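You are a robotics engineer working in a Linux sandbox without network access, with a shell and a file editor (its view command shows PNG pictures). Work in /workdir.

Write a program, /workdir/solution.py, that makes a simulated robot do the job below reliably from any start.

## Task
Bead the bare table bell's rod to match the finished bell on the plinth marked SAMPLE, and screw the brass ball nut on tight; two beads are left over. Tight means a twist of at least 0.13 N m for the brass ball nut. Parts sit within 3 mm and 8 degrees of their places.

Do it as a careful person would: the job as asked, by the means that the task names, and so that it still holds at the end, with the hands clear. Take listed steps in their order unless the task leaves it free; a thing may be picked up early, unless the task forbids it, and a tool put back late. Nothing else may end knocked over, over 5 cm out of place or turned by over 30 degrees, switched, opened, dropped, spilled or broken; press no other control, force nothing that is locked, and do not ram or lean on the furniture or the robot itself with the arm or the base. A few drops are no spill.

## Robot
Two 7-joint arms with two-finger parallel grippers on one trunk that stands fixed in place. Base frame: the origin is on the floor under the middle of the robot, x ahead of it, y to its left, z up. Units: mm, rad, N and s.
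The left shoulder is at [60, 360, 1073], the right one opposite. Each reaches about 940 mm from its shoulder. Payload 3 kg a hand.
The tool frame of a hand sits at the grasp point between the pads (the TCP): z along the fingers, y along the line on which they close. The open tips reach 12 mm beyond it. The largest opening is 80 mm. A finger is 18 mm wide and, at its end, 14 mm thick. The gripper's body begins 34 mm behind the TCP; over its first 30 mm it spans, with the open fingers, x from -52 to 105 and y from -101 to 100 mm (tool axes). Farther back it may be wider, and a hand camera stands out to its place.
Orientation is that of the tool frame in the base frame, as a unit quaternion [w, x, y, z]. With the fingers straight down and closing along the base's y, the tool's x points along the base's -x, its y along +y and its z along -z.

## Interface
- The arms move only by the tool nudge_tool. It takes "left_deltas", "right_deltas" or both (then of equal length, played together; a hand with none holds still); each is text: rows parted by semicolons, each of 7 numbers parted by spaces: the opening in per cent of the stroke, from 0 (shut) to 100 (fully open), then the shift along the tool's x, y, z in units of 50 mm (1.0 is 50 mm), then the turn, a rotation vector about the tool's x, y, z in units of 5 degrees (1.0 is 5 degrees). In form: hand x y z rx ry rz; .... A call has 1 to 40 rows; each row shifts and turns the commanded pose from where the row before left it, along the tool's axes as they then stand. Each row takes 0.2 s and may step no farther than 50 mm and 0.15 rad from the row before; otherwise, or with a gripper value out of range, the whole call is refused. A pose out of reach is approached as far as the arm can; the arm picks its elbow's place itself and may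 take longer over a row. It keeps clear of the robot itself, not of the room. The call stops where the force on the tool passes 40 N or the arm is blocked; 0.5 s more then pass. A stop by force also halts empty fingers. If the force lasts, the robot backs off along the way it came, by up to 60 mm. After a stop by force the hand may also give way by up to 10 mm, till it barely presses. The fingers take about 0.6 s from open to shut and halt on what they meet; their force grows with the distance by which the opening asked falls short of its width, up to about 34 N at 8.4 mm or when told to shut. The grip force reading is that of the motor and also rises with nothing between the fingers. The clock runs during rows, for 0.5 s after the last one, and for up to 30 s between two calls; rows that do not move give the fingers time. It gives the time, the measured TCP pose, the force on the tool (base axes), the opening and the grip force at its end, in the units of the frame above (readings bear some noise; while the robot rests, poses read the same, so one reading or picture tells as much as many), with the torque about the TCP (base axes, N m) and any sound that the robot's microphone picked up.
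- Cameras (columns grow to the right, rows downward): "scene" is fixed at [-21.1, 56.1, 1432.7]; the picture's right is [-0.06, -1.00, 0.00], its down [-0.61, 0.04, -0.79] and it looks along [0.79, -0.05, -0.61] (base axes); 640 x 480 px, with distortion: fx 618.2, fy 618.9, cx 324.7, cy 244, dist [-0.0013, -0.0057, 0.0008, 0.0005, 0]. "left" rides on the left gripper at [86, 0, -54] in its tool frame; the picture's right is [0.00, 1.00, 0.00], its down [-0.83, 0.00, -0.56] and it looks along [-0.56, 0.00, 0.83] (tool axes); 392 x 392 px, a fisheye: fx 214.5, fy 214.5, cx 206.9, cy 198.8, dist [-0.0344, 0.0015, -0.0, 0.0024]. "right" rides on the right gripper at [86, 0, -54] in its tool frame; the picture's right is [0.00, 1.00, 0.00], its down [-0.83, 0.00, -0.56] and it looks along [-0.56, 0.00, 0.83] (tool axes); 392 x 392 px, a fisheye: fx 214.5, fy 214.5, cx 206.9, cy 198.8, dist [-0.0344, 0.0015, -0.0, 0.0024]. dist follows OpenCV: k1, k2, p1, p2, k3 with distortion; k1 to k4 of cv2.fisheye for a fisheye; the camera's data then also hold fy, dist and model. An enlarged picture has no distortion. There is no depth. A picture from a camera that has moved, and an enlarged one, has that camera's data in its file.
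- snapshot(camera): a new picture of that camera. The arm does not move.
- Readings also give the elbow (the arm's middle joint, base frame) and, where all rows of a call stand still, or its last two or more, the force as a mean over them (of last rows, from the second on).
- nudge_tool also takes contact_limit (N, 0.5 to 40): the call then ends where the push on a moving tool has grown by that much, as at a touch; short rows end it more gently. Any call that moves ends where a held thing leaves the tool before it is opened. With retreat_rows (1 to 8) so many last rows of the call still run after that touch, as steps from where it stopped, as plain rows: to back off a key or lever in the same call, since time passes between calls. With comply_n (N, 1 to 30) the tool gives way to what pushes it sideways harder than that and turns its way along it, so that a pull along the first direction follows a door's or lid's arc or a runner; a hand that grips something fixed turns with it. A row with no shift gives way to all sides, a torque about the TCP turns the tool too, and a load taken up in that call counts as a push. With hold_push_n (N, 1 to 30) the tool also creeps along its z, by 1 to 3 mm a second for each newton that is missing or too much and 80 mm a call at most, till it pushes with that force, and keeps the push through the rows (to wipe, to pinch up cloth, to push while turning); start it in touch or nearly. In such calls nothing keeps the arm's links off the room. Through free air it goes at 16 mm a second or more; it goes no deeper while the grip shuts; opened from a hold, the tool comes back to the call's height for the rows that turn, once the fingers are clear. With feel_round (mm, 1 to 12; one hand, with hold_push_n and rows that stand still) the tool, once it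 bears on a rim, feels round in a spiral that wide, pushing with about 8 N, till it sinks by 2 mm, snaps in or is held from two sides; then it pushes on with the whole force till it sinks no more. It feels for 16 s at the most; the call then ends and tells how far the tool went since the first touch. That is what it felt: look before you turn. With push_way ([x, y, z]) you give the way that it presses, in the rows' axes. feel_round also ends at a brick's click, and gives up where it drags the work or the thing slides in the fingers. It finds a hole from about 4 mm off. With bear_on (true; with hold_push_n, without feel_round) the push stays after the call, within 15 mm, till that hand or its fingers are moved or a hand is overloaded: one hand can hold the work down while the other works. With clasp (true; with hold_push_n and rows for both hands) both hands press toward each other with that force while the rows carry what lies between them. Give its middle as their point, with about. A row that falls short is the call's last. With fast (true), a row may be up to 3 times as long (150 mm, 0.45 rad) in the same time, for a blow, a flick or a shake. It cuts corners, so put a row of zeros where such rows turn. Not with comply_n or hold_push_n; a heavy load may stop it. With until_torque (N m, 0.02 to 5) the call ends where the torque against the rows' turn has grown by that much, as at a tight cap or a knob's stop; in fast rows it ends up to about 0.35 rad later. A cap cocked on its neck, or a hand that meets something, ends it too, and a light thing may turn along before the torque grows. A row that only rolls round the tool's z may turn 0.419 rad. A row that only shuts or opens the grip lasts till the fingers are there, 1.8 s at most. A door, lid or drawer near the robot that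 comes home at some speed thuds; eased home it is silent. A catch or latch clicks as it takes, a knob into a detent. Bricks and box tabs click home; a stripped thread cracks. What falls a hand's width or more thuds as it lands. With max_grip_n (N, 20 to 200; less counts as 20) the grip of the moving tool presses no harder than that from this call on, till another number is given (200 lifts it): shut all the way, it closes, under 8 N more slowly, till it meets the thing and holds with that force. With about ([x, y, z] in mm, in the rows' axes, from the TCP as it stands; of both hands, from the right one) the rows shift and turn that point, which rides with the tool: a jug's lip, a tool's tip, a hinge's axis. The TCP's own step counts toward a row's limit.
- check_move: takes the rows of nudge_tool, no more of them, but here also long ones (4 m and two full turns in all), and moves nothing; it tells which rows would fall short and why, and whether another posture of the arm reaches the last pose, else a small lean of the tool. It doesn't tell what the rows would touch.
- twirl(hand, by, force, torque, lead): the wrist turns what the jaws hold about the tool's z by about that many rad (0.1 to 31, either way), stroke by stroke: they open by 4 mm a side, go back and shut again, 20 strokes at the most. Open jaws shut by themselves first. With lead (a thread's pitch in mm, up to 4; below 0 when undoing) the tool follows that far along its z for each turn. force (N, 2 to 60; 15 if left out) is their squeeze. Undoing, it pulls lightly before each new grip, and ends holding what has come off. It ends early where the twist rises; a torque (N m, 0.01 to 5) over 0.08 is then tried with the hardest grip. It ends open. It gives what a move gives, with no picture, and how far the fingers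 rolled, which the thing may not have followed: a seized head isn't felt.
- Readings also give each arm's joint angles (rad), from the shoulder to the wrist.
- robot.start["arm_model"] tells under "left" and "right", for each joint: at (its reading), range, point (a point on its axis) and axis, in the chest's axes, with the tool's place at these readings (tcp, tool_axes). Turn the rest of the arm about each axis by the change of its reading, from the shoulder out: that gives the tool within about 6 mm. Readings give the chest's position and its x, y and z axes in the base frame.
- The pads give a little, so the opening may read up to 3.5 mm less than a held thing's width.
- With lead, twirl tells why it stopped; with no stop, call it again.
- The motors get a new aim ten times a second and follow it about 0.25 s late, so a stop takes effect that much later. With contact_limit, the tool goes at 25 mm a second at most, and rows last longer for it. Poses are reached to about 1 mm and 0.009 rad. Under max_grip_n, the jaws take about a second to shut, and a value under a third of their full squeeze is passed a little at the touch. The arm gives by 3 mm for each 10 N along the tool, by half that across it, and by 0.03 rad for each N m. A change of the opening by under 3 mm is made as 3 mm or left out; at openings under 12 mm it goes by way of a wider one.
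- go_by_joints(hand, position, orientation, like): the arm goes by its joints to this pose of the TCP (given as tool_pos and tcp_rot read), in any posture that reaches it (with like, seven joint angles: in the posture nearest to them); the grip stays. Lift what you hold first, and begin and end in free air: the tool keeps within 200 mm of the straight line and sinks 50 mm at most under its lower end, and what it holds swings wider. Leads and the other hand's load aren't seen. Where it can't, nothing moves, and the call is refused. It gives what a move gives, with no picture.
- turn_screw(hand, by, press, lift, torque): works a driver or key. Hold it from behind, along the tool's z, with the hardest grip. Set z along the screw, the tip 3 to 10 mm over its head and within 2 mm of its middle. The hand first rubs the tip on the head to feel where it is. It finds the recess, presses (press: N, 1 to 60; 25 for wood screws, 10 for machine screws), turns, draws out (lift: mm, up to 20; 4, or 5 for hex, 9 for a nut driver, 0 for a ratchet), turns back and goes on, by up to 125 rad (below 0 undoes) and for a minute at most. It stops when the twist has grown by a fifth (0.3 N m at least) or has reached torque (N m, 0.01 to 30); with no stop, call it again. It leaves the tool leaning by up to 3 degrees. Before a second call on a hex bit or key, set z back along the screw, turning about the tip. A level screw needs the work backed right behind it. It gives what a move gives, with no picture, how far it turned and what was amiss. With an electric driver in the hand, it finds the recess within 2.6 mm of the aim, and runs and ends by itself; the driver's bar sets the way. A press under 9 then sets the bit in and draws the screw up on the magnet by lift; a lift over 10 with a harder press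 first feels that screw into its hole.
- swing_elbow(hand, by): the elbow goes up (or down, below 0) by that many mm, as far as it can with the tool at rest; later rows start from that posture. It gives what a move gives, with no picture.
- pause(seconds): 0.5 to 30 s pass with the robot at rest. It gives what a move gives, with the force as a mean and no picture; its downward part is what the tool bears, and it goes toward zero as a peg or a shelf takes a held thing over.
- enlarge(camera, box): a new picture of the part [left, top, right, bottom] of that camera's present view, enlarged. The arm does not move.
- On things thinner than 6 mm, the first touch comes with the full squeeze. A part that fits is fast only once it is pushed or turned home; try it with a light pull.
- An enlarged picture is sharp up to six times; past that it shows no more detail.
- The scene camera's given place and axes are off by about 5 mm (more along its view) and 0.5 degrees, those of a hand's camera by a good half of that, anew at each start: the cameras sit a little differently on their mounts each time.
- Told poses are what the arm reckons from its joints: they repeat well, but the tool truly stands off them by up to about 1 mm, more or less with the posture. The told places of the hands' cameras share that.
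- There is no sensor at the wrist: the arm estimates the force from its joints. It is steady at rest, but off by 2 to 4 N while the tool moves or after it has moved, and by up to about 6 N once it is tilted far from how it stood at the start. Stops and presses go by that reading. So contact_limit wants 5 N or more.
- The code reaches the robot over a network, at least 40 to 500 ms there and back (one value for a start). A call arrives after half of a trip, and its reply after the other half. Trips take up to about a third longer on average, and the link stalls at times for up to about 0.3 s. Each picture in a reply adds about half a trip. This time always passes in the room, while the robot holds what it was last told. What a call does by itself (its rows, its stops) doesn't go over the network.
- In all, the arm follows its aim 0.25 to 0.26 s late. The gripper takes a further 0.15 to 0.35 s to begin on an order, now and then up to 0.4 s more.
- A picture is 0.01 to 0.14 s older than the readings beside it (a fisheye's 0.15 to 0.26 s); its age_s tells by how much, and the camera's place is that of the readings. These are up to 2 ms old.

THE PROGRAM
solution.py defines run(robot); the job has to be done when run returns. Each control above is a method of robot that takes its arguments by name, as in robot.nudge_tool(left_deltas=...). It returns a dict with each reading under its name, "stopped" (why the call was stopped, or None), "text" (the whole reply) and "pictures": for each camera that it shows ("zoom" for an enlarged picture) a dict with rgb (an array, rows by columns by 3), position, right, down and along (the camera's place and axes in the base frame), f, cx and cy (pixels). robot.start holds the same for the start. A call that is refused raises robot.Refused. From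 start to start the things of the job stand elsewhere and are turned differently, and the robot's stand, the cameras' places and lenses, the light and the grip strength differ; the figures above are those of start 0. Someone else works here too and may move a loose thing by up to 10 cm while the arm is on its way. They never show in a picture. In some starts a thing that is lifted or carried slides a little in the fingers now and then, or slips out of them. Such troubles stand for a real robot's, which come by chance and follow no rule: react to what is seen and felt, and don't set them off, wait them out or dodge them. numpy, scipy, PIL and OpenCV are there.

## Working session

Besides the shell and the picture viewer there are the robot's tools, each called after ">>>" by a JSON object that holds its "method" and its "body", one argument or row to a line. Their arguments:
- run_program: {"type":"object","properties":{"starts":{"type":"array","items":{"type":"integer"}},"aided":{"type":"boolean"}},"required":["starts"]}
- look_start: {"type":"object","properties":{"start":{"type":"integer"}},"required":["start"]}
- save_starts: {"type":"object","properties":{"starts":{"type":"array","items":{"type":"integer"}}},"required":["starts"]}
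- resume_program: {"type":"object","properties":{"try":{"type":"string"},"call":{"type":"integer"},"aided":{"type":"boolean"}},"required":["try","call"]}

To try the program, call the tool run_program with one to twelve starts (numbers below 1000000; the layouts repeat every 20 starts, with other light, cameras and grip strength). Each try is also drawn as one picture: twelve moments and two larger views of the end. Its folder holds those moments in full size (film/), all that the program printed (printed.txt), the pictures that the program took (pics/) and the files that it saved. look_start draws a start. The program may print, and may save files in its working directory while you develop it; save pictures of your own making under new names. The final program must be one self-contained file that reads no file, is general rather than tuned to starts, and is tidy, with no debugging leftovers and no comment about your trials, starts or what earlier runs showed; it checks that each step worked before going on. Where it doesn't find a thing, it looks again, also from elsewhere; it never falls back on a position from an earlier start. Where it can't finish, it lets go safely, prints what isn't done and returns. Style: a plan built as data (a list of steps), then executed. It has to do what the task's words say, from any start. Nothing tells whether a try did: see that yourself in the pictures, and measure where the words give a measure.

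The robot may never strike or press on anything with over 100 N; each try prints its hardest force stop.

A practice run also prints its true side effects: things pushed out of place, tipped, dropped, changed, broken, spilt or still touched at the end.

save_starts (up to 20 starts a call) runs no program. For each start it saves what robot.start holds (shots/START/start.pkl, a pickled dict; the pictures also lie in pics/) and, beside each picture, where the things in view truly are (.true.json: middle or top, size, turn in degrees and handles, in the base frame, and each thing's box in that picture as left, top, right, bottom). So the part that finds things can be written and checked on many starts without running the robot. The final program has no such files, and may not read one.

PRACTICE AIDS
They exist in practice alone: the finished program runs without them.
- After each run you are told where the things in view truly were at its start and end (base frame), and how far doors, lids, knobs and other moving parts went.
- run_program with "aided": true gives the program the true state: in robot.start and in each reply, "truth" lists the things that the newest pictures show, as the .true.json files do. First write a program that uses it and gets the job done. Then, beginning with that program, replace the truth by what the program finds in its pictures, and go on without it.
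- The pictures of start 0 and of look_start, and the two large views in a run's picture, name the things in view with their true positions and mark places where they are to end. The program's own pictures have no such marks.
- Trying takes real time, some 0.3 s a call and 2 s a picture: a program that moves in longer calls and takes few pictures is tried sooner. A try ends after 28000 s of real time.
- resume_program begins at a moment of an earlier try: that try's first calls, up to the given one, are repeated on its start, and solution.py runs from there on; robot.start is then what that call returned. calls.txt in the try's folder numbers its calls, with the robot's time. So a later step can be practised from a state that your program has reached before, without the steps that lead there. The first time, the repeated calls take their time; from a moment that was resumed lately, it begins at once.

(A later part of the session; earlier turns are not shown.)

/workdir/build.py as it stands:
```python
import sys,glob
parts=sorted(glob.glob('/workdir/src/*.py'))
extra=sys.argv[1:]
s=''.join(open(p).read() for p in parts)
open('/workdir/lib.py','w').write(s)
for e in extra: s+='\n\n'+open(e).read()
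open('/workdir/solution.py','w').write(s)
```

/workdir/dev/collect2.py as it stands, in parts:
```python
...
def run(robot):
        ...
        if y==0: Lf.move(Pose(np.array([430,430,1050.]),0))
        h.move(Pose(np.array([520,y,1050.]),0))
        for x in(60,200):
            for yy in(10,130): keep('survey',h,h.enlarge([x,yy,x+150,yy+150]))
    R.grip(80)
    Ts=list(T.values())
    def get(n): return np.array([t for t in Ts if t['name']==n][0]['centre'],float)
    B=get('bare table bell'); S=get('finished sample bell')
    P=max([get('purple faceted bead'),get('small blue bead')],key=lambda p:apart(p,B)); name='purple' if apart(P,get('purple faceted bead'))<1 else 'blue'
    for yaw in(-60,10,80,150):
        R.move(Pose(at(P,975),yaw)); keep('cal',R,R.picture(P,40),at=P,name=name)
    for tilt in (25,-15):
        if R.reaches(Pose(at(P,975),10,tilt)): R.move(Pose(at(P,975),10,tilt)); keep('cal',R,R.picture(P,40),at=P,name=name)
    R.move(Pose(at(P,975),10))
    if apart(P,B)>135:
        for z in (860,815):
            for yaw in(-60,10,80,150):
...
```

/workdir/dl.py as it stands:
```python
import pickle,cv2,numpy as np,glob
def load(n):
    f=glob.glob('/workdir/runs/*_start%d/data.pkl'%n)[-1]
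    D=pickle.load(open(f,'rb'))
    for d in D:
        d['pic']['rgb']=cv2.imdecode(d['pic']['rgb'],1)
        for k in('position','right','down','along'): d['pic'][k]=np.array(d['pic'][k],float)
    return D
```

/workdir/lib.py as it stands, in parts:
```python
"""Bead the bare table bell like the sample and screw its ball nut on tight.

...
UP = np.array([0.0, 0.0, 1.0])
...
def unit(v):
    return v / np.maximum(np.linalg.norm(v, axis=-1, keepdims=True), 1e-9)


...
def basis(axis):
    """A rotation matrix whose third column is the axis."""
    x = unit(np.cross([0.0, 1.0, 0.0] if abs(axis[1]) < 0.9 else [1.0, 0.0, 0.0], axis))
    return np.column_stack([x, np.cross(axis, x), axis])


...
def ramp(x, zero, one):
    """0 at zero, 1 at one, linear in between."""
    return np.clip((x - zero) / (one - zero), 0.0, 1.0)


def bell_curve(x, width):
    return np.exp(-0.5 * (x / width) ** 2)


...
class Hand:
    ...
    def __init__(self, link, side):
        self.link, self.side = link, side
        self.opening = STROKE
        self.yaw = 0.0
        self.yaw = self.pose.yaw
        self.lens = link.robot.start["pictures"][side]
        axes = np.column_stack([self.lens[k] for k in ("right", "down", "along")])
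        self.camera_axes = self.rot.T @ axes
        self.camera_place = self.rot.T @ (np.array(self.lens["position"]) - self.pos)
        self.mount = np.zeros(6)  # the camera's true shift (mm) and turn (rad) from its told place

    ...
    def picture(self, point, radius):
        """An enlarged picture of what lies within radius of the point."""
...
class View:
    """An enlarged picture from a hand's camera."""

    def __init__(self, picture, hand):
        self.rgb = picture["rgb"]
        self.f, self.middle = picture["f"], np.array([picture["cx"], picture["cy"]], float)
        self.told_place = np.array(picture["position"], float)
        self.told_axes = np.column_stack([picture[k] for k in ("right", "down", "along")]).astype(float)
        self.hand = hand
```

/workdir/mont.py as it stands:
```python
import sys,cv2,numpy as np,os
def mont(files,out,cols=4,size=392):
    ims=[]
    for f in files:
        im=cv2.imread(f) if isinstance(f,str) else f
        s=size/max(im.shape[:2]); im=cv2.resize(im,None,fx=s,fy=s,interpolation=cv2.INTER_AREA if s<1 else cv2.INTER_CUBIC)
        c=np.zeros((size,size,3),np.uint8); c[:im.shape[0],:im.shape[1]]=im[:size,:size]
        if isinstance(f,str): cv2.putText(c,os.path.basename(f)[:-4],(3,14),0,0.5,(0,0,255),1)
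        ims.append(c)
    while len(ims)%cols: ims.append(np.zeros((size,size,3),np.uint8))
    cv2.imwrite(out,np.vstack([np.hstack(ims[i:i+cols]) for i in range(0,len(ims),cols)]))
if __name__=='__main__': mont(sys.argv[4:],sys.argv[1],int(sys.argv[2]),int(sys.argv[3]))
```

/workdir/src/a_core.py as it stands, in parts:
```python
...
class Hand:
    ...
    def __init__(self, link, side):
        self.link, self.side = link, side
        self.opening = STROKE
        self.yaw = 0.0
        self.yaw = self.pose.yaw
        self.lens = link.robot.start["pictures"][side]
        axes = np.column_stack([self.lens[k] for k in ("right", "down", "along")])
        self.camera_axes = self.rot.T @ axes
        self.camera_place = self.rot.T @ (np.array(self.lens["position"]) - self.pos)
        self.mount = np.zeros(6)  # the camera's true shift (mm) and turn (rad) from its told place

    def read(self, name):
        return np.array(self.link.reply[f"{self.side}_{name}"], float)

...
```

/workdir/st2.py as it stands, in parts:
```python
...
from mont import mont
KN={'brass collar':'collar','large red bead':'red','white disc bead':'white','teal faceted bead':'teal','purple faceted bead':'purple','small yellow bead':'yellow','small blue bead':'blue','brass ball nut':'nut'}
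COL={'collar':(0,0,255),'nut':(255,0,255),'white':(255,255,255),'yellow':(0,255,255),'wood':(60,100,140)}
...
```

View /workdir/v/a.png

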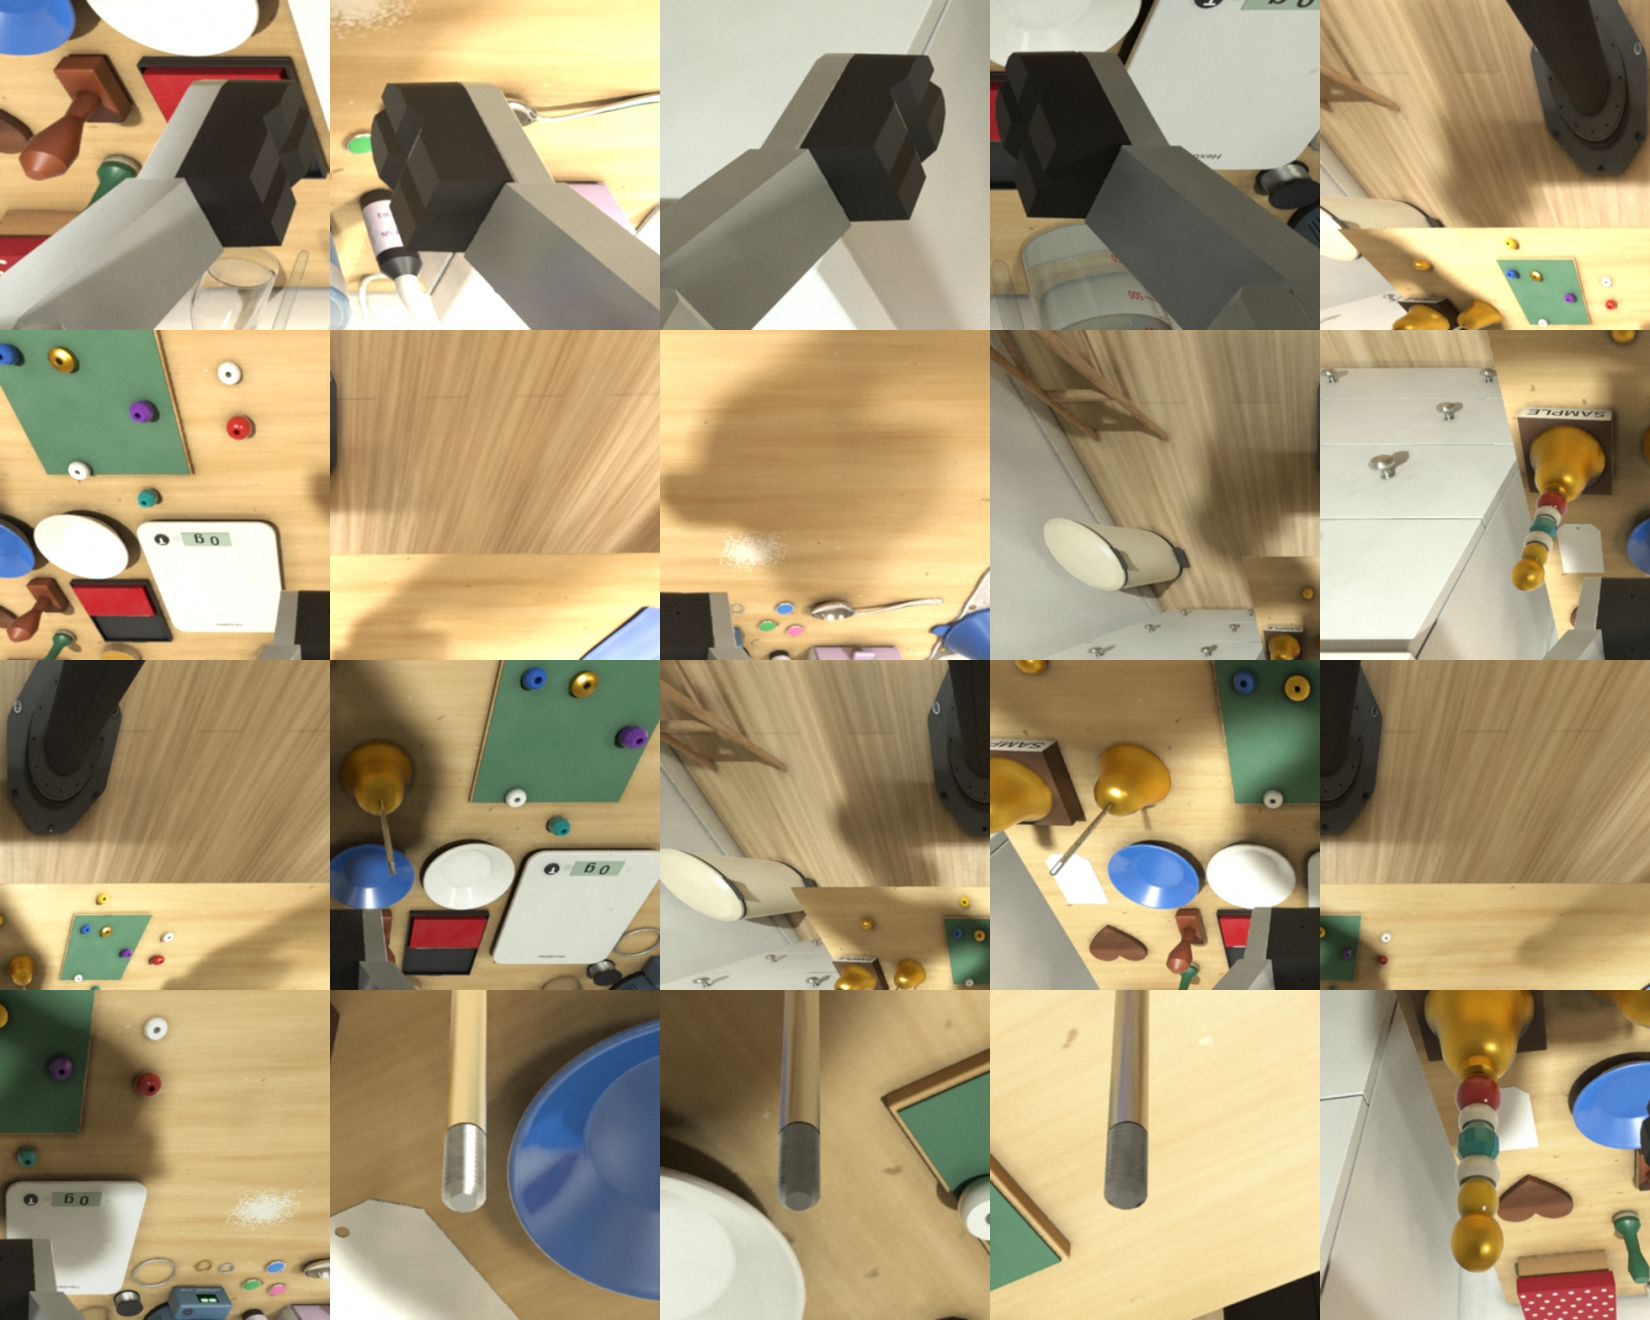

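```bash
cd /workdir && cat > src/b_view.py <<'E'


# ---------------------------------------------------------------- pictures

WOOD_BRIGHTNESS = [0.0, 0.40, 0.60, 0.75, 0.85, 0.93, 1.0]
WOOD_SATURATION = [0.55, 0.53, 0.47, 0.41, 0.32, 0.20, 0.10]
HUES = {"red": (-14, 15, 0.45), "teal": (152, 198, 0.33), "blue": (204, 250, 0.25), "purple": (262, 325, 0.25)}


class View:
    """An enlarged picture from a hand's camera."""

    def __init__(self, picture, hand):
        self.rgb = picture["rgb"]
        self.f, self.middle = picture["f"], np.array([picture["cx"], picture["cy"]], float)
        self.told_place = np.array(picture["position"], float)
        self.told_axes = np.column_stack([picture[k] for k in ("right", "down", "along")]).astype(float)
        self.remount(hand.mount)

    def remount(self, mount):
        self.place = self.told_place + self.told_axes @ mount[:3]
        self.axes = self.told_axes @ Rotation.from_rotvec(mount[3:]).as_matrix()

    def pixels(self, points):
        local = (points - self.place) @ self.axes
        return local[..., :2] / np.maximum(local[..., 2:], 1e-3) * self.f + self.middle

    def shows(self, points, margin=0.0):
        uv = self.pixels(points)
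        return ((uv >= margin) & (uv <= len(self.rgb) - 1 - margin)).all(axis=-1)

    def sample(self, image, points):
        """The image's values where the points appear."""
        uv = np.clip(self.pixels(points), -9, 2 * len(self.rgb)).astype(np.float32)
        values = cv2.remap(image, uv.reshape(-1, uv.shape[-2], 2), None, cv2.INTER_LINEAR,
                           borderMode=cv2.BORDER_REPLICATE)
        return values.reshape(uv.shape[:-1] + image.shape[2:])

    def across(self, points):
        """Two unit vectors square to the line of sight at each point."""
        sight = unit(points - self.place)
        side = unit(np.cross(self.axes[:, 1], sight))
        return side, np.cross(sight, side)

    @cached_property
    def smooth(self):
        return cv2.GaussianBlur(self.rgb.astype(np.float32) / 255.0, (0, 0), 0.9)

    @cached_property
    def tones(self):
        """Log brightness and two tints: things differ in these more than shadows do."""
        r, g, b = np.moveaxis(self.smooth, -1, 0)
        level = (r + g + b) / 3 + 0.08
        return np.dstack([0.6 * np.log(level), 1.2 * (r - g) / level, 1.2 * (g - b) / level])

    @cached_property
    def colours(self):
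        """For each colour's name, how far each pixel has it, from 0 to 1."""
        hue, saturation, _ = np.moveaxis(cv2.cvtColor(self.smooth, cv2.COLOR_RGB2HSV), -1, 0)
        hue = (hue + 30.0) % 360.0 - 30.0
        level = self.smooth.mean(axis=-1)

        def hues(low, high):
            return ramp(hue, low - 4, low + 2) * ramp(hue, high + 4, high - 2)

        rich = saturation / np.interp(level, WOOD_BRIGHTNESS, WOOD_SATURATION)
        woody = (hue > 24) & (hue < 50) & (rich > 0.72) & (rich < 1.3)
        if woody.mean() > 0.15:
            rich /= np.median(rich[woody])
        lit = ramp(level, 0.04, 0.08)
        maps = {name: hues(low, high) * ramp(saturation, least - 0.1, least + 0.05) * lit
                for name, (low, high, least) in HUES.items()}
        maps["gold"] = hues(28, 60) * ramp(rich, 1.22, 1.42) * lit
        maps["white"] = ramp(rich, 0.78, 0.58) * ramp(level, 0.16, 0.28) * (1 - hues(80, 330) * ramp(saturation, 0.1, 0.2))
        maps["felt"] = hues(76, 148) * ramp(saturation, 0.1, 0.18) * ramp(saturation, 0.6, 0.5)
        maps["wood"] = hues(24, 66) * ramp(rich, 0.55, 0.75) * ramp(rich, 1.42, 1.22)
        return {name: image.astype(np.float32) for name, image in maps.items()}

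    def ring(self, colour, points, radius, count=12):
        """The mean of a colour on a ring round each point."""
        side, down = self.across(points)
        turns = np.linspace(0, 2 * np.pi, count, endpoint=False)
        ring = points[:, None] + radius * (np.cos(turns)[:, None] * side[:, None] + np.sin(turns)[:, None] * down[:, None])
        return self.sample(self.colours[colour], ring).mean(axis=1)

    def spot(self, kind, points):
        """How much each point looks like the middle of such a part: its colour inside and not around."""
        inside = self.ring(kind.colour, points, 0.5 * kind.radius, 8) + self.ring(kind.colour, points, 0.75 * kind.radius)
        return inside / 2 - self.ring(kind.colour, points, 1.25 * kind.radius, 16)

    def edges(self, points, normals, reach):
        """For each point, the offset along its normal of the best edge within reach, and that edge's strength."""
        pixel = np.linalg.norm(points[0] - self.place) / self.f
        pitch = max(0.7 * pixel, reach / 16)
        offsets = np.arange(-int(reach / pitch) - 3, int(reach / pitch) + 4) * pitch
        tones = self.sample(self.tones, points[:, None] + offsets[:, None] * normals[:, None])
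        steps = np.linalg.norm(tones[:, 4:] + tones[:, 3:-1] - tones[:, 1:-3] - tones[:, :-4], axis=-1) / 2
        offsets, rows = offsets[2:-2], np.arange(len(points))
        peaks = (steps[:, 1:-1] >= steps[:, :-2]) & (steps[:, 1:-1] >= steps[:, 2:])
        best = 1 + np.argmax(peaks * np.sqrt(steps[:, 1:-1]) * bell_curve(offsets[1:-1], 0.8 * reach), axis=1)
        before, top, after = (steps[rows, best + k] for k in (-1, 0, 1))
        shift = np.clip(0.5 * (after - before) / np.maximum(2 * top - before - after, 1e-6), -1, 1)
        strength = ramp(top, 0.015, 0.12) * peaks[rows, best - 1] * self.shows(points, 2)
        return offsets[best] + shift * pitch, strength
E
cat > src/c_parts.py <<'E'


# ---------------------------------------------------------------- the parts and how they lie

TABLE = 760.0
HOLE = 3.2


@dataclass(frozen=True)
class Kind:
    """A turned part: its profile as (radius, height) about its middle, and the ends that have a hole."""
    name: str
    colour: str
    profile: tuple
    ends: tuple = (-1, 1)
    reversible: bool = True

    @cached_property
    def radius(self):
        return max(r for r, _ in self.profile)

    @cached_property
    def foot(self):
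        return -self.profile[0][1]

    @cached_property
    def height(self):
        return self.profile[-1][1] + self.foot

    @cached_property
    def skin(self):
        return np.concatenate([circle(r, z, 36) for r, z in self.profile])

    def end(self, side):
        return self.profile[0 if side < 0 else -1][1]

    def depth(self, axis):
        """How far it reaches below its middle with its axis so."""
        return max(r * np.hypot(axis[0], axis[1]) - z * axis[2] for r, z in self.profile)


def circle(radius, z, count):
    turns = np.linspace(0, 2 * np.pi, count, endpoint=False)
    return np.column_stack([radius * np.cos(turns), radius * np.sin(turns), np.full(count, z)])


def ball(radius, low, high):
    angles = np.linspace(np.arcsin(low / radius), np.arcsin(high / radius), 13)
    return tuple(zip(radius * np.cos(angles), radius * np.sin(angles)))


FACETED = ((5.9, -10.0), (10.3, -3.6), (10.3, 3.6), (5.9, 10.0))
COLLAR = Kind("brass collar", "gold", ((11.0, -5.0), (11.0, 1.0), (5.5, 5.0)), reversible=False)
RED = Kind("red bead", "red", ball(13.0, -11.0, 11.0))
WHITE = Kind("white disc", "white", ((8.7, -5.0), (10.05, -2.5), (10.5, 0.0), (10.05, 2.5), (8.7, 5.0)))
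TEAL = Kind("teal bead", "teal", FACETED)
PURPLE = Kind("purple bead", "purple", FACETED)
YELLOW = Kind("yellow bead", "gold", ball(9.5, -7.5, 7.5))
BLUE = Kind("blue bead", "blue", ball(9.5, -7.5, 7.5))
NUT = Kind("ball nut", "gold", ball(11.0, -9.0, 11.0), ends=(-1,), reversible=False)
BEADS = (COLLAR, RED, WHITE, WHITE, TEAL, PURPLE, YELLOW, BLUE)
KINDS = (*dict.fromkeys(BEADS), NUT)


@dataclass
class Part:
    """A part as seen: where its middle is, where its axis points and how well that fits the pictures."""
    kind: Kind
    centre: np.ndarray
    axis: np.ndarray = field(default_factory=UP.copy)
    score: float = 0.0

    def place(self, points):
        return self.centre + points @ basis(self.axis).T

    def outline(self, view, count=48):
        """Evenly spaced points on the outline that the view has of the part."""
        skin = self.place(self.kind.skin)
        uv = view.pixels(skin).astype(np.float32)
        hull = cv2.convexHull(uv, returnPoints=False)[:, 0]
        hull = np.append(hull, hull[0])
        run = np.append(0.0, np.cumsum(np.linalg.norm(np.diff(uv[hull], axis=0), axis=1)))
        marks = np.linspace(0, run[-1], count, endpoint=False)
        return np.column_stack([np.interp(marks, run, skin[hull, k]) for k in range(3)])

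    def open_end(self, view):
        """The end whose hole the view looks into and how squarely, or None."""
        for side in self.kind.ends:
            facing = side * self.axis @ unit(view.place - self.centre - self.kind.end(side) * self.axis)
            if facing > 0.2:
                return side, facing
        return None


def outward(loop, view):
    """Normals of a closed curve, square to the line of sight."""
    normals = unit(np.cross(loop - view.place, np.roll(loop, -1, axis=0) - np.roll(loop, 1, axis=0)))
    return normals * np.sign(np.sum(normals * (loop - loop.mean(axis=0))))


def solve(blocks, spreads):
    """Robust least squares over blocks of (rows, values, weights); spreads keep each unknown near zero."""
    rows, values, weights = (np.concatenate(column) for column in zip(*blocks))
    trust = weights
    for scale in (0.8, 0.4, 0.25, 0.2):
        normal = rows.T @ (rows * trust[:, None]) / 0.5 ** 2 + np.diag(1.0 / np.square(spreads))
        answer = np.linalg.solve(normal, rows.T @ (trust * values) / 0.5 ** 2)
        trust = weights / (1 + ((rows @ answer - values) / scale) ** 2)
    return answer


def refine(part, views, reaches, turning=True, spread=(5.0, 5.0, 5.0), hidden=None):
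    """Move the part till its outline and its hole's rim lie on the views' edges; scores the result."""
    centre, axis = part.centre, part.axis
    for reach in reaches:
        part = Part(part.kind, centre, axis)
        frame, blocks, labels = basis(axis), [], []
        for number, view in enumerate(views):
            loops = [(part.outline(view), 1.0)]
            if end := part.open_end(view):
                loops.append((part.place(circle(HOLE, part.kind.end(end[0]), 16)), 0.5 * end[1]))
            for curve, (loop, weight) in enumerate(loops):
                normals = outward(loop, view)
                offsets, strength = view.edges(loop, normals, reach)
                seen = np.ones(len(loop)) if hidden is None else 1.0 - hidden(loop, view)
                rows = np.zeros((len(loop), 7 + 2 * len(views)))
                rows[:, :3] = normals
                rows[:, 3:5] = np.cross(loop - centre, normals) @ frame[:, :2]
                rows[:, 5 + curve] = 1.0
                rows[:, 7 + 2 * number:9 + 2 * number] = normals @ np.column_stack(view.across(centre))
                blocks.append((rows, offsets, weight * strength * seen))
                labels.append((curve, strength, seen))
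        slack = 0.15 if len(views) > 1 else 1e-3
        step = solve(blocks, [*spread, *[0.3 if turning else 1e-5] * 2, 0.05, 0.15, *[slack] * (2 * len(views))])
        centre, axis = centre + step[:3], Rotation.from_rotvec(frame[:, :2] @ step[3:5]).apply(axis)
    agreeing = [(strength * bell_curve(rows @ step - offsets, 0.25))[seen > 0]
                for (rows, offsets, _), (curve, strength, seen) in zip(blocks, labels) if curve == 0]
    part = Part(part.kind, centre, axis)
    part.edge = float(np.concatenate(agreeing).mean())
    part.hole = hole_evidence(part, views)
    part.score = part.edge + part.hole
    return part


def darkness(view, middles, frame):
    """How much darker than their surroundings holes at these places are, from -1 to 1."""
    light = [view.sample(view.tones, middles[:, None] + circle(r, 0.0, 12) @ frame.T)[..., 0] for r in (1.9, 4.6)]
    return np.clip(np.median(light[1] - light[0], axis=-1) / 0.2, -1, 1)


def hole_evidence(part, views):
    """Above 0 where the views show the holes that they should, below 0 where these are missing."""
    total = 0.0
    for view in views:
        if end := part.open_end(view):
            middle = part.centre + part.kind.end(end[0]) * part.axis
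            total += min(1.0, 1.6 * end[1]) * (darkness(view, middle[None], basis(part.axis))[0] - 0.3)
    return 0.4 * total / len(views)


def grid(centre, reach, pitch):
    steps = np.arange(-reach, reach + pitch / 2, pitch)
    return centre + np.stack(np.meshgrid(steps, steps, [0.0], indexing="ij"), axis=-1).reshape(-1, 3)


def nearest_to_rays(views, points):
    """The place nearest to the lines of sight from the views through the points."""
    planes = [np.eye(3) - np.outer(*[unit(point - view.place)] * 2) for view, point in zip(views, points)]
    pull = 1e-3 * np.eye(3)
    return np.linalg.solve(sum(planes) + pull, sum(p @ x for p, x in zip(planes, points)) + pull @ points[0])


def spot_near(kind, view, guess, reach):
    """The likeliest middle of such a part near the guess, at the guess's height, and its score."""
    points = grid(guess, reach, max(0.7, reach / 25))
    scores = view.spot(kind, points) * view.shows(points, 8)
    best = np.argmax(scores - 0.1 * np.linalg.norm(points - guess, axis=1) / reach)
    close = (scores > 0.9 * scores[best]) & (np.linalg.norm(points - points[best], axis=1) < 6)
    return (points[close].mean(axis=0) if close.any() else guess), float(scores[best])


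def directions(count):
    """Unit vectors spread evenly from straight up to straight down."""
    z = np.linspace(1, -1, count)
    turns = 2.39996 * np.arange(count)
    return np.column_stack([np.sqrt(1 - z * z) * np.cos(turns), np.sqrt(1 - z * z) * np.sin(turns), z])


def fit(kind, views, centre):
    """The pose of such a part near centre that suits the views best."""
    axes = directions(80)[:44 if kind.reversible else None]
    tries = sorted((refine(Part(kind, centre, axis), views, (2.0, 1.2)) for axis in axes), key=lambda p: -p.score)
    seeds = tries[:5] + [Part(kind, centre)]
    part = max((refine(seed, views, (1.5, 1.0, 0.8, 0.8)) for seed in seeds), key=lambda p: p.score)
    if kind.reversible and part.axis[2] < 0:
        part.axis = -part.axis
    return part
E
python3 build.py; cat >> dl.py <<'E'
import lib
class FH:
    mount=np.zeros(6)
def V(d,mount=None):
    h=FH(); 
    if mount is not None: h.mount=mount
    return lib.View(d['pic'],h)
KN={'brass collar':lib.COLLAR,'large red bead':lib.RED,'white disc bead':lib.WHITE,'teal faceted bead':lib.TEAL,'purple faceted bead':lib.PURPLE,'small yellow bead':lib.YELLOW,'small blue bead':lib.BLUE,'brass ball nut':lib.NUT}
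def draw(v,parts,text='',crop=None,size=300):
    im=cv2.resize(v.rgb[...,::-1],None,fx=3,fy=3,interpolation=cv2.INTER_CUBIC)
    for p in parts:
        L=[p.outline(v)]
        e=p.open_end(v)
        if e: L.append(p.place(lib.circle(lib.HOLE,p.kind.end(e[0]),16)))
        for l in L:
            for u in v.pixels(l): cv2.circle(im,(int(u[0]*3+1),int(u[1]*3+1)),1,(255,0,255),-1)
    if crop:
        u=v.pixels(parts[0].centre)*3; r=int(3*crop*v.f/np.linalg.norm(parts[0].centre-v.place))
        im=cv2.getRectSubPix(im,(2*r,2*r),(float(u[0]),float(u[1])))
    im=cv2.resize(im,(size,size),interpolation=cv2.INTER_AREA)
    for i,t in enumerate(text.split('\n')): cv2.putText(im,t,(2,12+13*i),0,0.42,(0,0,0),3); cv2.putText(im,t,(2,12+13*i),0,0.42,(255,255,255),1)
    return im
E
cat > t_col.py <<'E'
from dl import *
from mont import mont
import sys
C={'red':(0,0,255),'teal':(200,200,0),'blue':(255,0,0),'purple':(200,0,200),'gold':(0,220,255),'white':(255,255,255),'felt':(0,120,0),'wood':(50,80,110)}
def cm(v): return np.clip(sum(v.colours[k][...,None]*np.array(c) for k,c in C.items()),0,255).astype(np.uint8)
if __name__=='__main__':
  ims=[]
  for n,idx in ((44,(5,11)),(47,(11,13)),(48,(5,11)),(50,(5,11)),(31,(3,17)),(34,(3,20))):
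    D=load(n)
    for i in idx:
        v=V(D[i]); ims+=[v.rgb[...,::-1].copy(),cm(v)]
  mont(ims,'v/a.png',6,300)
E
python3 t_col.py
```

```text
(no output)
```

View /workdir/v/a.png

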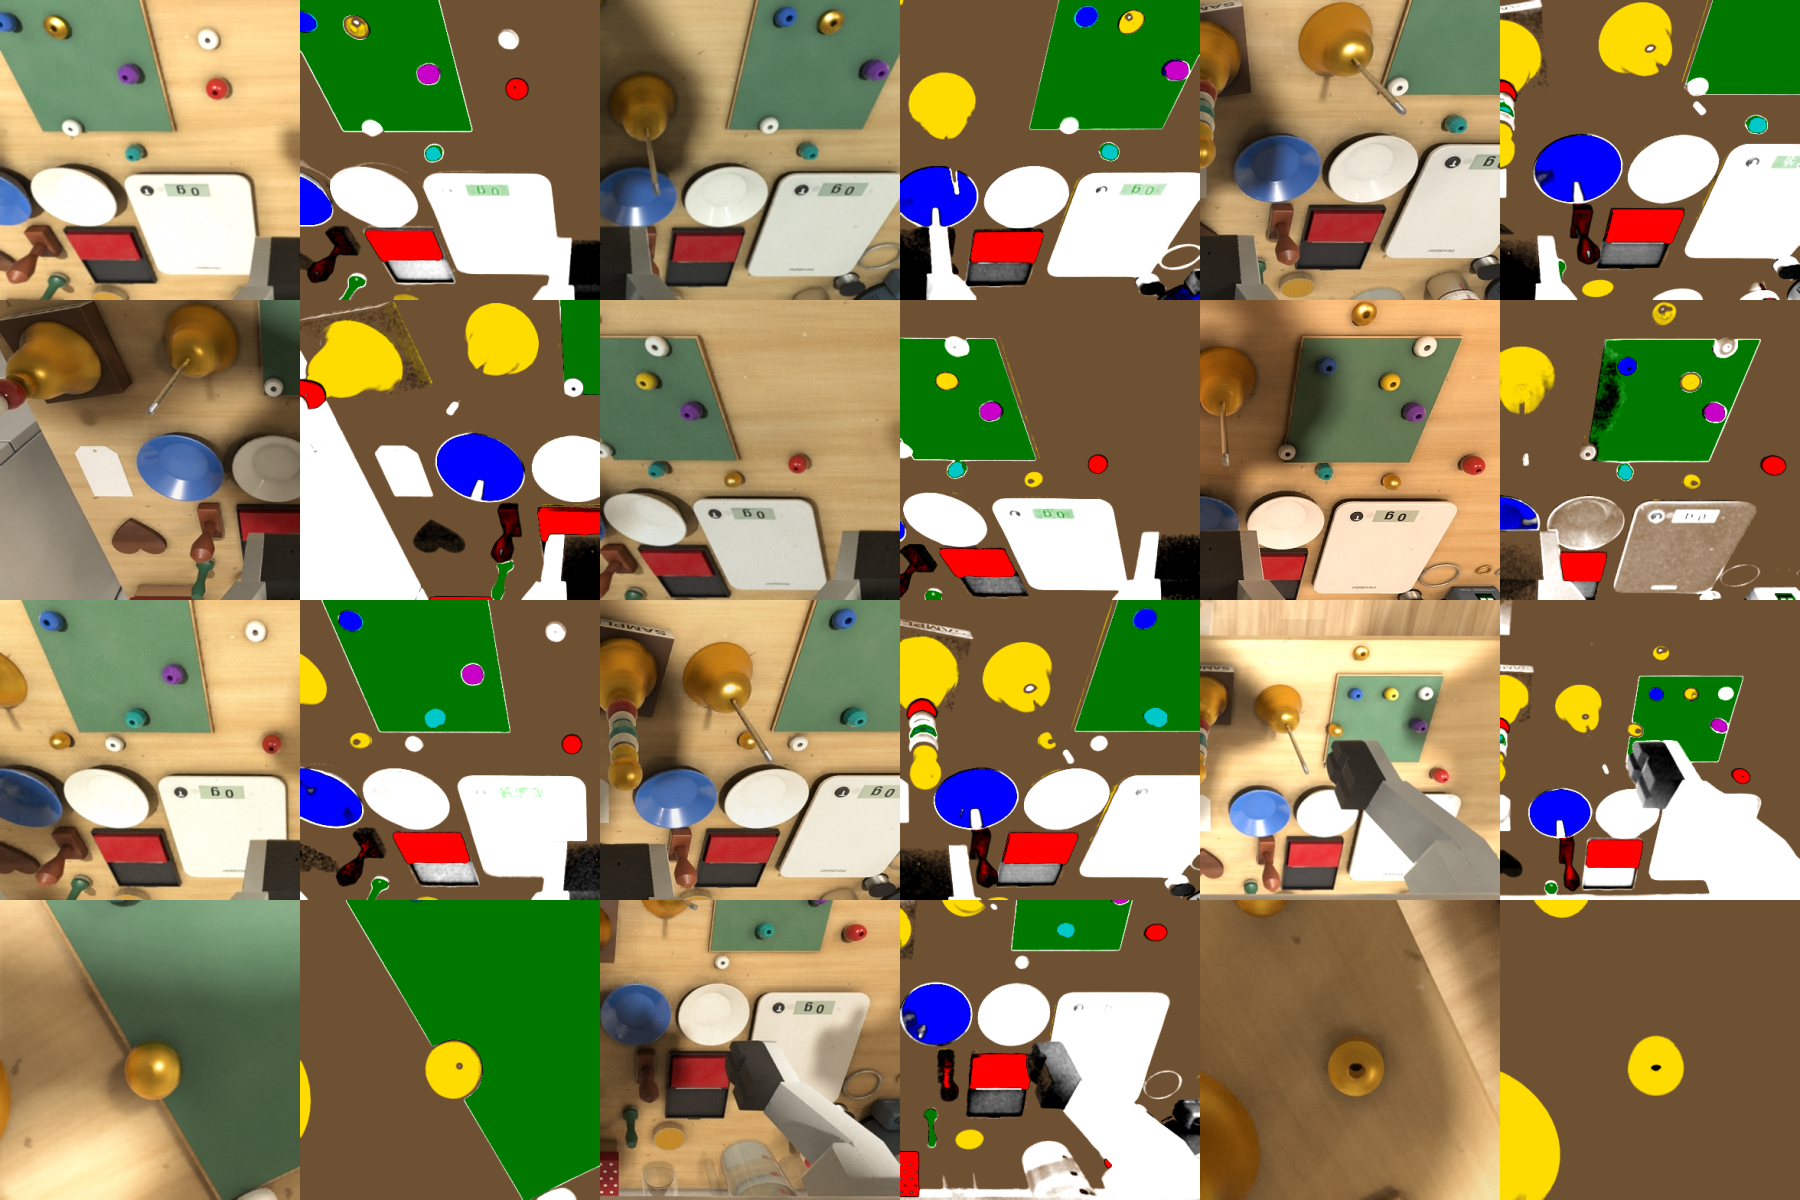

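```bash
cd /workdir && cat > st3.py <<'E'
from dl import *
for n in (21,22,23,25,31,32,33,34,40,44,47,48,49,50):
    D=load(n); o={}
    for d in D:
        if d['tag'] in('full','finger','shut'): continue
        im=d['pic']['rgb'][::4,::4].astype(np.float32)/255
        h,s,v=np.moveaxis(cv2.cvtColor(im,cv2.COLOR_RGB2HSV),-1,0); L=im.mean(-1)
        m=(h>18)&(h<50)&(s>0.3)&(s<0.68)&(L>0.25)&(L<0.65)
        if m.mean()<0.2: continue
        o.setdefault((d['hand'],'sv' if d['tag']=='survey' else 'lk'),[]).append((np.median(h[m]),np.median(s[m]/np.interp(L[m],lib.WOOD_BRIGHTNESS,lib.WOOD_SATURATION))))
    print(n,' | '.join('%s%s %d h%.0f/%.0f/%.0f r%.2f/%.2f/%.2f'%(k[0][0],k[1],len(v),*np.percentile(np.array(v)[:,0],[0,50,100]),*np.percentile(np.array(v)[:,1],[0,50,100])) for k,v in sorted(o.items())))
E
python3 st3.py
```

```text
21 lsv 4 h33/34/34 r0.78/0.88/0.99 | rlk 19 h32/32/34 r0.89/0.95/0.99 | rsv 3 h32/33/34 r0.80/0.87/0.91
22 lsv 3 h34/35/36 r0.84/0.95/0.98 | rlk 19 h32/33/34 r0.98/1.03/1.08 | rsv 4 h33/33/34 r0.92/0.99/1.00
23 llk 2 h35/35/36 r0.99/0.99/0.99 | lsv 3 h35/35/36 r0.82/0.87/0.99 | rlk 12 h34/34/35 r0.95/0.97/0.98 | rsv 3 h33/34/34 r0.86/0.87/0.91
25 llk 4 h34/34/34 r0.98/1.00/1.01 | lsv 4 h34/34/34 r0.82/0.95/1.01 | rlk 14 h36/36/37 r0.95/0.98/1.03 | rsv 4 h37/38/38 r0.81/0.93/0.96
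31 llk 8 h34/35/35 r1.03/1.06/1.09 | lsv 4 h33/34/35 r0.91/0.99/1.09 | rlk 6 h34/34/35 r0.95/0.98/1.01 | rsv 4 h33/33/34 r0.85/0.88/0.98
32 llk 8 h36/36/36 r1.05/1.10/1.14 | lsv 2 h36/36/36 r0.85/0.91/0.97 | rlk 13 h34/35/35 r0.98/1.03/1.06 | rsv 4 h34/35/35 r0.85/0.94/1.00
33 llk 4 h34/34/35 r0.96/0.97/0.99 | lsv 4 h33/34/35 r0.80/0.90/0.97 | rlk 15 h33/34/35 r0.91/0.96/1.02 | rsv 3 h34/34/34 r0.77/0.85/0.96
34 lsv 4 h30/31/32 r0.96/1.07/1.13 | rlk 19 h32/33/34 r1.03/1.05/1.11 | rsv 4 h32/33/34 r0.91/0.98/1.03
40 lsv 4 h34/36/37 r0.77/0.90/0.95 | rlk 7 h32/33/34 r0.91/1.02/1.03 | rsv 8 h31/33/34 r0.84/0.97/1.04
44 lsv 3 h35/35/35 r0.88/0.97/1.03 | rlk 7 h36/37/39 r0.84/0.93/0.98 | rsv 7 h36/38/39 r0.74/0.87/0.95
47 lsv 4 h34/35/35 r0.79/0.90/0.95 | rlk 8 h33/34/36 r0.86/0.95/1.00 | rsv 6 h33/34/35 r0.78/0.92/0.96
48 lsv 4 h35/36/37 r0.79/0.92/0.97 | rlk 8 h29/30/31 r1.02/1.18/1.25 | rsv 8 h29/30/30 r0.97/1.13/1.18
49 lsv 4 h32/33/33 r0.94/1.06/1.14 | rlk 4 h32/33/34 r0.94/1.03/1.06 | rsv 8 h32/32/34 r0.84/0.99/1.04
50 lsv 3 h34/35/35 r0.86/0.96/1.05 | rlk 5 h33/34/34 r0.93/1.03/1.08 | rsv 7 h33/33/35 r0.87/0.98/1.03
```

```bash
cd /workdir && python3 - <<'E'
s=open('src/b_view.py').read()
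s=s.replace('''        self.remount(hand.mount)
''','''        self.remount(hand.mount)
        hand.casts += wood_gains(self.rgb)
        self.gains = np.median(hand.casts, axis=0) if hand.casts else np.ones(3)
''')
s=s.replace('''class View:''','''def wood_gains(rgb):
    """The channel gains that give the picture's wood its usual colour, as a list that is empty without wood."""
    image = rgb[::4, ::4].astype(np.float32) / 255.0
    hue, saturation, _ = np.moveaxis(cv2.cvtColor(image, cv2.COLOR_RGB2HSV), -1, 0)
    level = image.mean(axis=-1)
    wood = (hue > 20) & (hue < 48) & (saturation > 0.32) & (saturation < 0.7) & (level > 0.25) & (level < 0.7)
    if wood.mean() < 0.15:
        return []
    usual = 1.0 - np.outer(np.interp(level[wood], WOOD_BRIGHTNESS, WOOD_SATURATION), [0.0, 1.0 - WOOD_HUE / 60, 1.0])
    gains = np.percentile(usual * image[wood][:, :1] / image[wood], 60, axis=0)
    return [gains / gains.min()]


class View:''')
s=s.replace('WOOD_BRIGHTNESS =','WOOD_HUE = 34.0\nWOOD_BRIGHTNESS =',1)
s=s.replace('''        return cv2.GaussianBlur(self.rgb.astype(np.float32) / 255.0, (0, 0), 0.9)''','''        return cv2.GaussianBlur(np.minimum(self.rgb * self.gains / 255.0, 1.0).astype(np.float32), (0, 0), 0.9)''')
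s=s.replace('''        woody = (hue > 24) & (hue < 50) & (rich > 0.72) & (rich < 1.3)
        if woody.mean() > 0.15:
            rich /= np.median(rich[woody])
''','')
open('src/b_view.py','w').write(s)
s=open('src/a_core.py').read()
s=s.replace('''from its told place
''','''from its told place
        self.casts = []
''')
open('src/a_core.py','w').write(s)
s=open('dl.py').read()
s=s.replace('''class FH:
    mount=np.zeros(6)
def V(d,mount=None):
    h=FH(); 
    if mount is not None: h.mount=mount
    return lib.View(d['pic'],h)''','''class FH:
    def __init__(s): s.mount=np.zeros(6); s.casts=[]
def views(D):
    H={'left':FH(),'right':FH()}
    for d in D:
        if d['tag']!='full': d['v']=lib.View(d['pic'],H[d['hand']])
    return D
def V(d): return d['v']''').replace('''    return D
import lib''','''    return views(D)
import lib''')
open('dl.py','w').write(s)
E
python3 build.py
cat > t_cal.py <<'E'
from dl import *
from lib import *
from mont import mont
np.set_printoptions(precision=2,suppress=True,linewidth=160)
ims=[];M={}
for n in (40,44,47,48,49,50):
    D=load(n); C=[d for d in D if d['tag']=='cal']; kind={'purple':PURPLE,'blue':BLUE}[C[0]['name']]
    obs=[]
    for d in C:
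        v=d['v']; c,s=spot_near(kind,v,d['at'],12)
        p=refine(Part(kind,c),[v],(2,1.2,.8,.8),turning=False)
        obs.append(v.pixels(p.centre)); d['dist']=np.linalg.norm(p.centre-v.place)
        if n in(44,48): ims.append(draw(v,[p],'%.2f %.2f'%(p.edge,p.hole),crop=17,size=240))
    def res(x,sel=None):
        r=[]
        for i,(d,o) in enumerate(zip(C,obs)):
            if sel is not None and i not in sel: continue
            v=d['v']; v.remount(np.r_[x[:3],np.radians(x[3:6])]); r+=list((v.pixels(x[6:])-o)*np.linalg.norm(x[6:]-v.place)/v.f)
        return np.r_[r,x[:3]/3*.1,x[3:6]/.3*.1]
    s=least_squares(res,np.r_[np.zeros(6),C[0]['at']]); x=s.x; r=res(x)[:-6].reshape(-1,2)
    M[n]=np.r_[x[:3],np.radians(x[3:6])]
    print(n,len(C),'mount',x[:6],'P-at',x[6:]-C[0]['at'],'rms',r.std().round(2)); print('   ',r[:,0],'\n   ',r[:,1]); print('    size-depth err',np.array([d['dist']-np.linalg.norm(x[6:]-d['v'].place) for d in C]))
pickle.dump(M,open('mounts.pkl','wb'))
mont(ims,'v/a.png',7,240)
E
time python3 t_cal.py
```

```text
40 13 mount [-2.43 -0.54  5.99  0.21  0.05 -0.14] P-at [ 0.26  0.36 -1.4 ] rms 0.2
    [-0.13  0.    0.17  0.03 -0.01  0.04  0.19 -0.1  -0.38  0.09  0.21 -0.07 -0.05] 
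    [ 0.51 -0.21 -0.53  0.21  0.02 -0.08 -0.13  0.2   0.01  0.01  0.14  0.01 -0.17]
    size-depth err [-2.32 12.57 12.65 -1.95 -3.03 -0.47 -1.88 -1.53 -1.41 -0.12 -0.66 -0.6  -0.14]
44 14 mount [3.04 3.54 1.92 0.53 0.05 0.33] P-at [ 0.47 -0.55  0.3 ] rms 0.17
    [ 0.02 -0.32  0.07  0.17  0.01  0.04  0.05 -0.06 -0.21  0.24  0.07  0.01 -0.1  -0.  ] 
    [-0.16 -0.33  0.37  0.18 -0.04 -0.06 -0.02  0.16  0.01 -0.05 -0.03  0.04  0.26 -0.31]
    size-depth err [-2.33  2.53 -1.64 -0.91  7.51 -2.52 -0.94 -1.4  -1.14 -1.01 -0.69 -0.43 -0.23 -0.56]
47 14 mount [ 0.57 -0.32  0.59  0.22  0.07 -0.22] P-at [-1.27  0.19 -0.73] rms 0.21
    [-0.09  0.28 -0.2   0.06  0.01  0.01 -0.4   0.08  0.09 -0.05 -0.27  0.2  -0.26  0.53] 
    [-0.09  0.02  0.18 -0.22  0.04  0.06 -0.03  0.16 -0.2   0.11 -0.17  0.19  0.32 -0.37]
    size-depth err [-1.89 -1.2  -1.88 -1.52  7.79 -2.03 -1.05 -1.95 -2.05 -2.08 -0.64 -0.99 -0.76 -0.96]
48 14 mount [-0.07  1.73  3.67  0.2   0.17 -0.05] P-at [ 0.54  0.46 -1.68] rms 0.18
    [-0.28 -0.28  0.23  0.14  0.07  0.08  0.3  -0.08 -0.16  0.13  0.04 -0.13 -0.18  0.12] 
    [-0.2   0.14 -0.19  0.31 -0.04 -0.04 -0.18  0.06  0.2  -0.07 -0.24  0.28  0.17 -0.21]
    size-depth err [-1.41 -2.03 -1.8  -2.23  7.86 -2.16 -0.24 -1.63 -1.59 -1.15 -1.46 -1.2  -0.95 -0.97]
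49 13 mount [-0.73 -0.41  1.81  0.04  0.11 -0.07] P-at [ 0.34 -0.11 -0.91] rms 0.17
    [-0.1   0.02  0.1   0.04 -0.02 -0.03 -0.22 -0.07  0.2  -0.1   0.03 -0.08  0.23] 
    [-0.45  0.21  0.08  0.18 -0.    0.1  -0.04  0.17 -0.28 -0.14  0.22  0.23 -0.26]
    size-depth err [15.69 -2.37 -2.11 -1.38 -3.16 -1.42 -2.19 -1.69 -1.88 -1.51 -1.35 -0.95 -0.93]
50 14 mount [-2.17 -3.    4.84 -0.18  0.06  0.18] P-at [ 0.33 -0.58 -1.18] rms 0.14
    [-0.08 -0.06 -0.05 -0.05  0.1   0.16  0.08 -0.17 -0.02  0.07  0.18 -0.04 -0.19  0.06] 
    [ 0.03  0.28 -0.04  0.02 -0.11 -0.13  0.02 -0.45  0.09  0.24  0.04  0.08  0.02 -0.08]
    size-depth err [-3.59 -3.26 -2.94 -2.08  6.46 -2.84 -2.33 -3.69 -2.89 -2.77 -2.46 -2.04 -2.04 -2.02]
real	0m4.414s
user	0m4.086s
sys	0m0.325s
```

View /workdir/v/a.png

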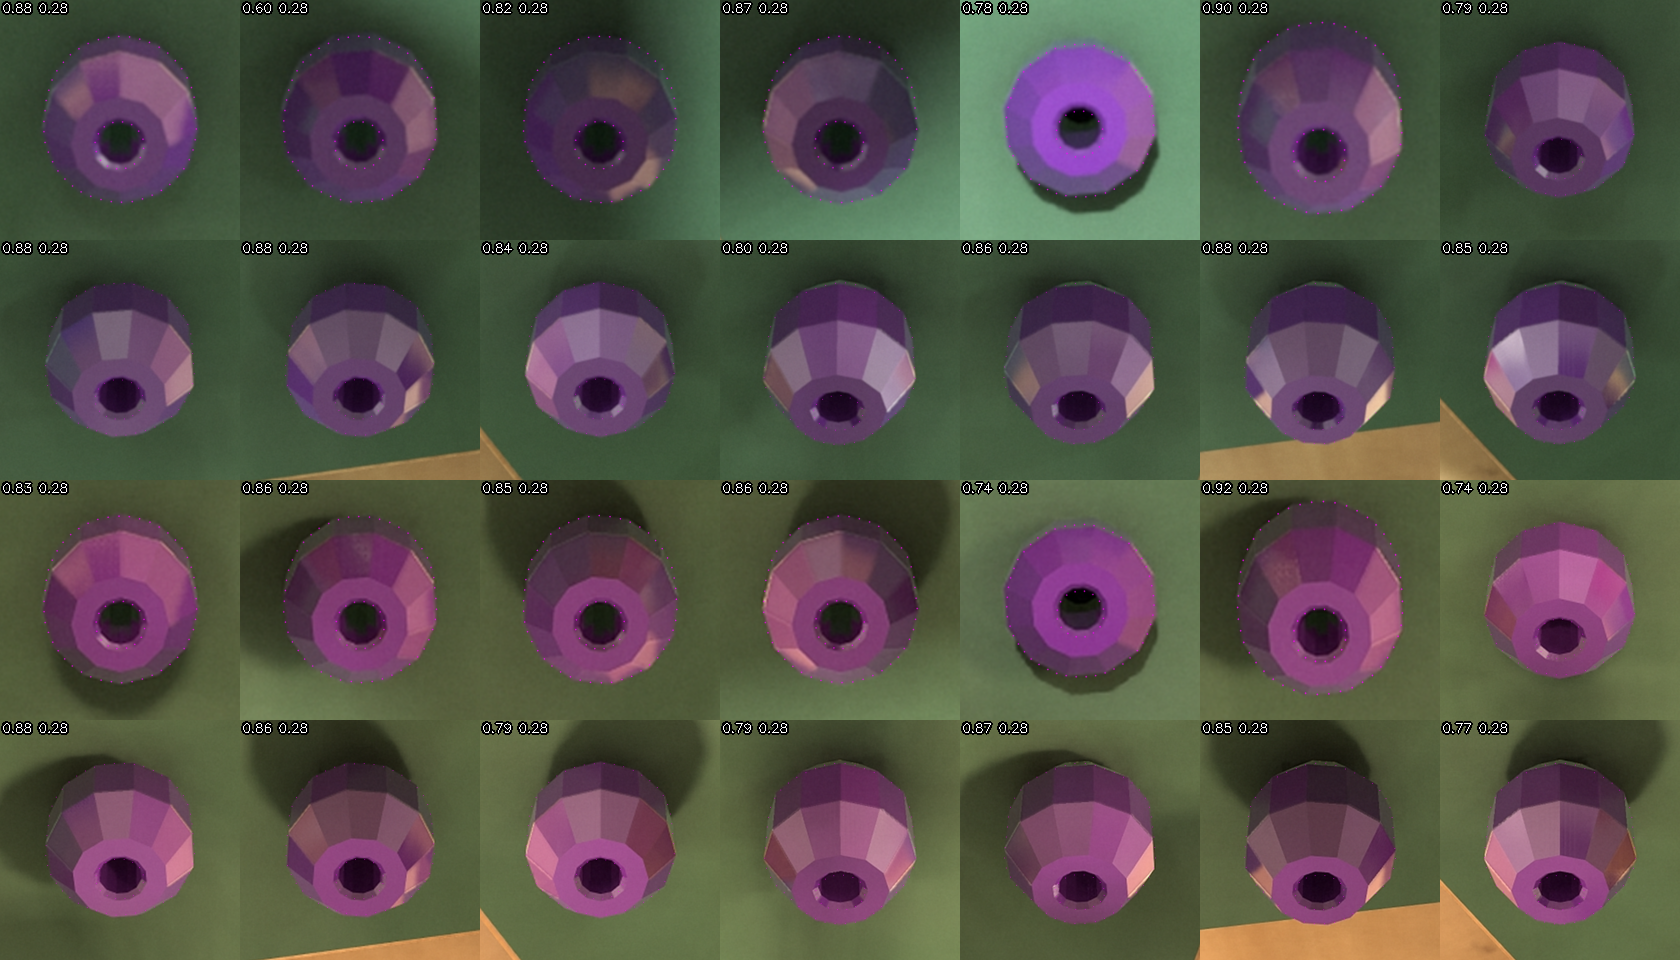

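```bash
cd /workdir && cat > t_fin.py <<'E'
from dl import *
from lib import *
from mont import mont
np.set_printoptions(precision=2,suppress=True,linewidth=160)
M=pickle.load(open('mounts.pkl','rb'))
def pad_lines(s,y1=49,y2=47):
    a=np.column_stack([np.full(10,9.),np.full(10,s*y1),np.linspace(-4,7,10)])
    b=np.column_stack([np.linspace(-7,7,10),np.full(10,s*y2),np.full(10,-6.)])
    return [(a,np.array([0,0,1.])),(b,np.array([1.,0,0]))]
ims=[]
for n in M:
    D=load(n); F=[d for d in D if d['tag']=='finger' and d['hand']=='right']; out=[]
    for d,s in zip(F,(-1,1)):
        v=d['v']; v.remount(M[n]); p,R=d['pose']
        im=cv2.resize(v.rgb[...,::-1],None,fx=2,fy=2)
        for pts,t in pad_lines(s):
            P=p+pts@R.T; N=unit(np.cross(P-v.place,R@t)); N*=np.sign(N@R[:,1]*s)[:,None]
            o,w=v.edges(P,N,1.5); out.append(np.median(o)/abs(N[0]@R[:,1]))
            for u in v.pixels(P)*2: cv2.circle(im,(int(u[0]),int(u[1])),3,(0,0,255),-1)
        ims.append(im)
    print(n,d['width'],np.array(out))
mont(ims[:8],'v/a.png',4,400)
E
python3 t_fin.py
```

```text
40 80.0 [-1.01 -1.73 -0.74 -1.67]
44 79.9 [-0.44  0.22 -1.38 -0.66]
47 80.0 [-0.48 -1.42  0.57 -0.44]
48 79.9 [-1.34 -1.57  0.01 -0.12]
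49 80.1 [-0.34 -0.14 -0.89 -0.8 ]
50 80.0 [ 0.68 -0.71 -0.03 -1.41]
```

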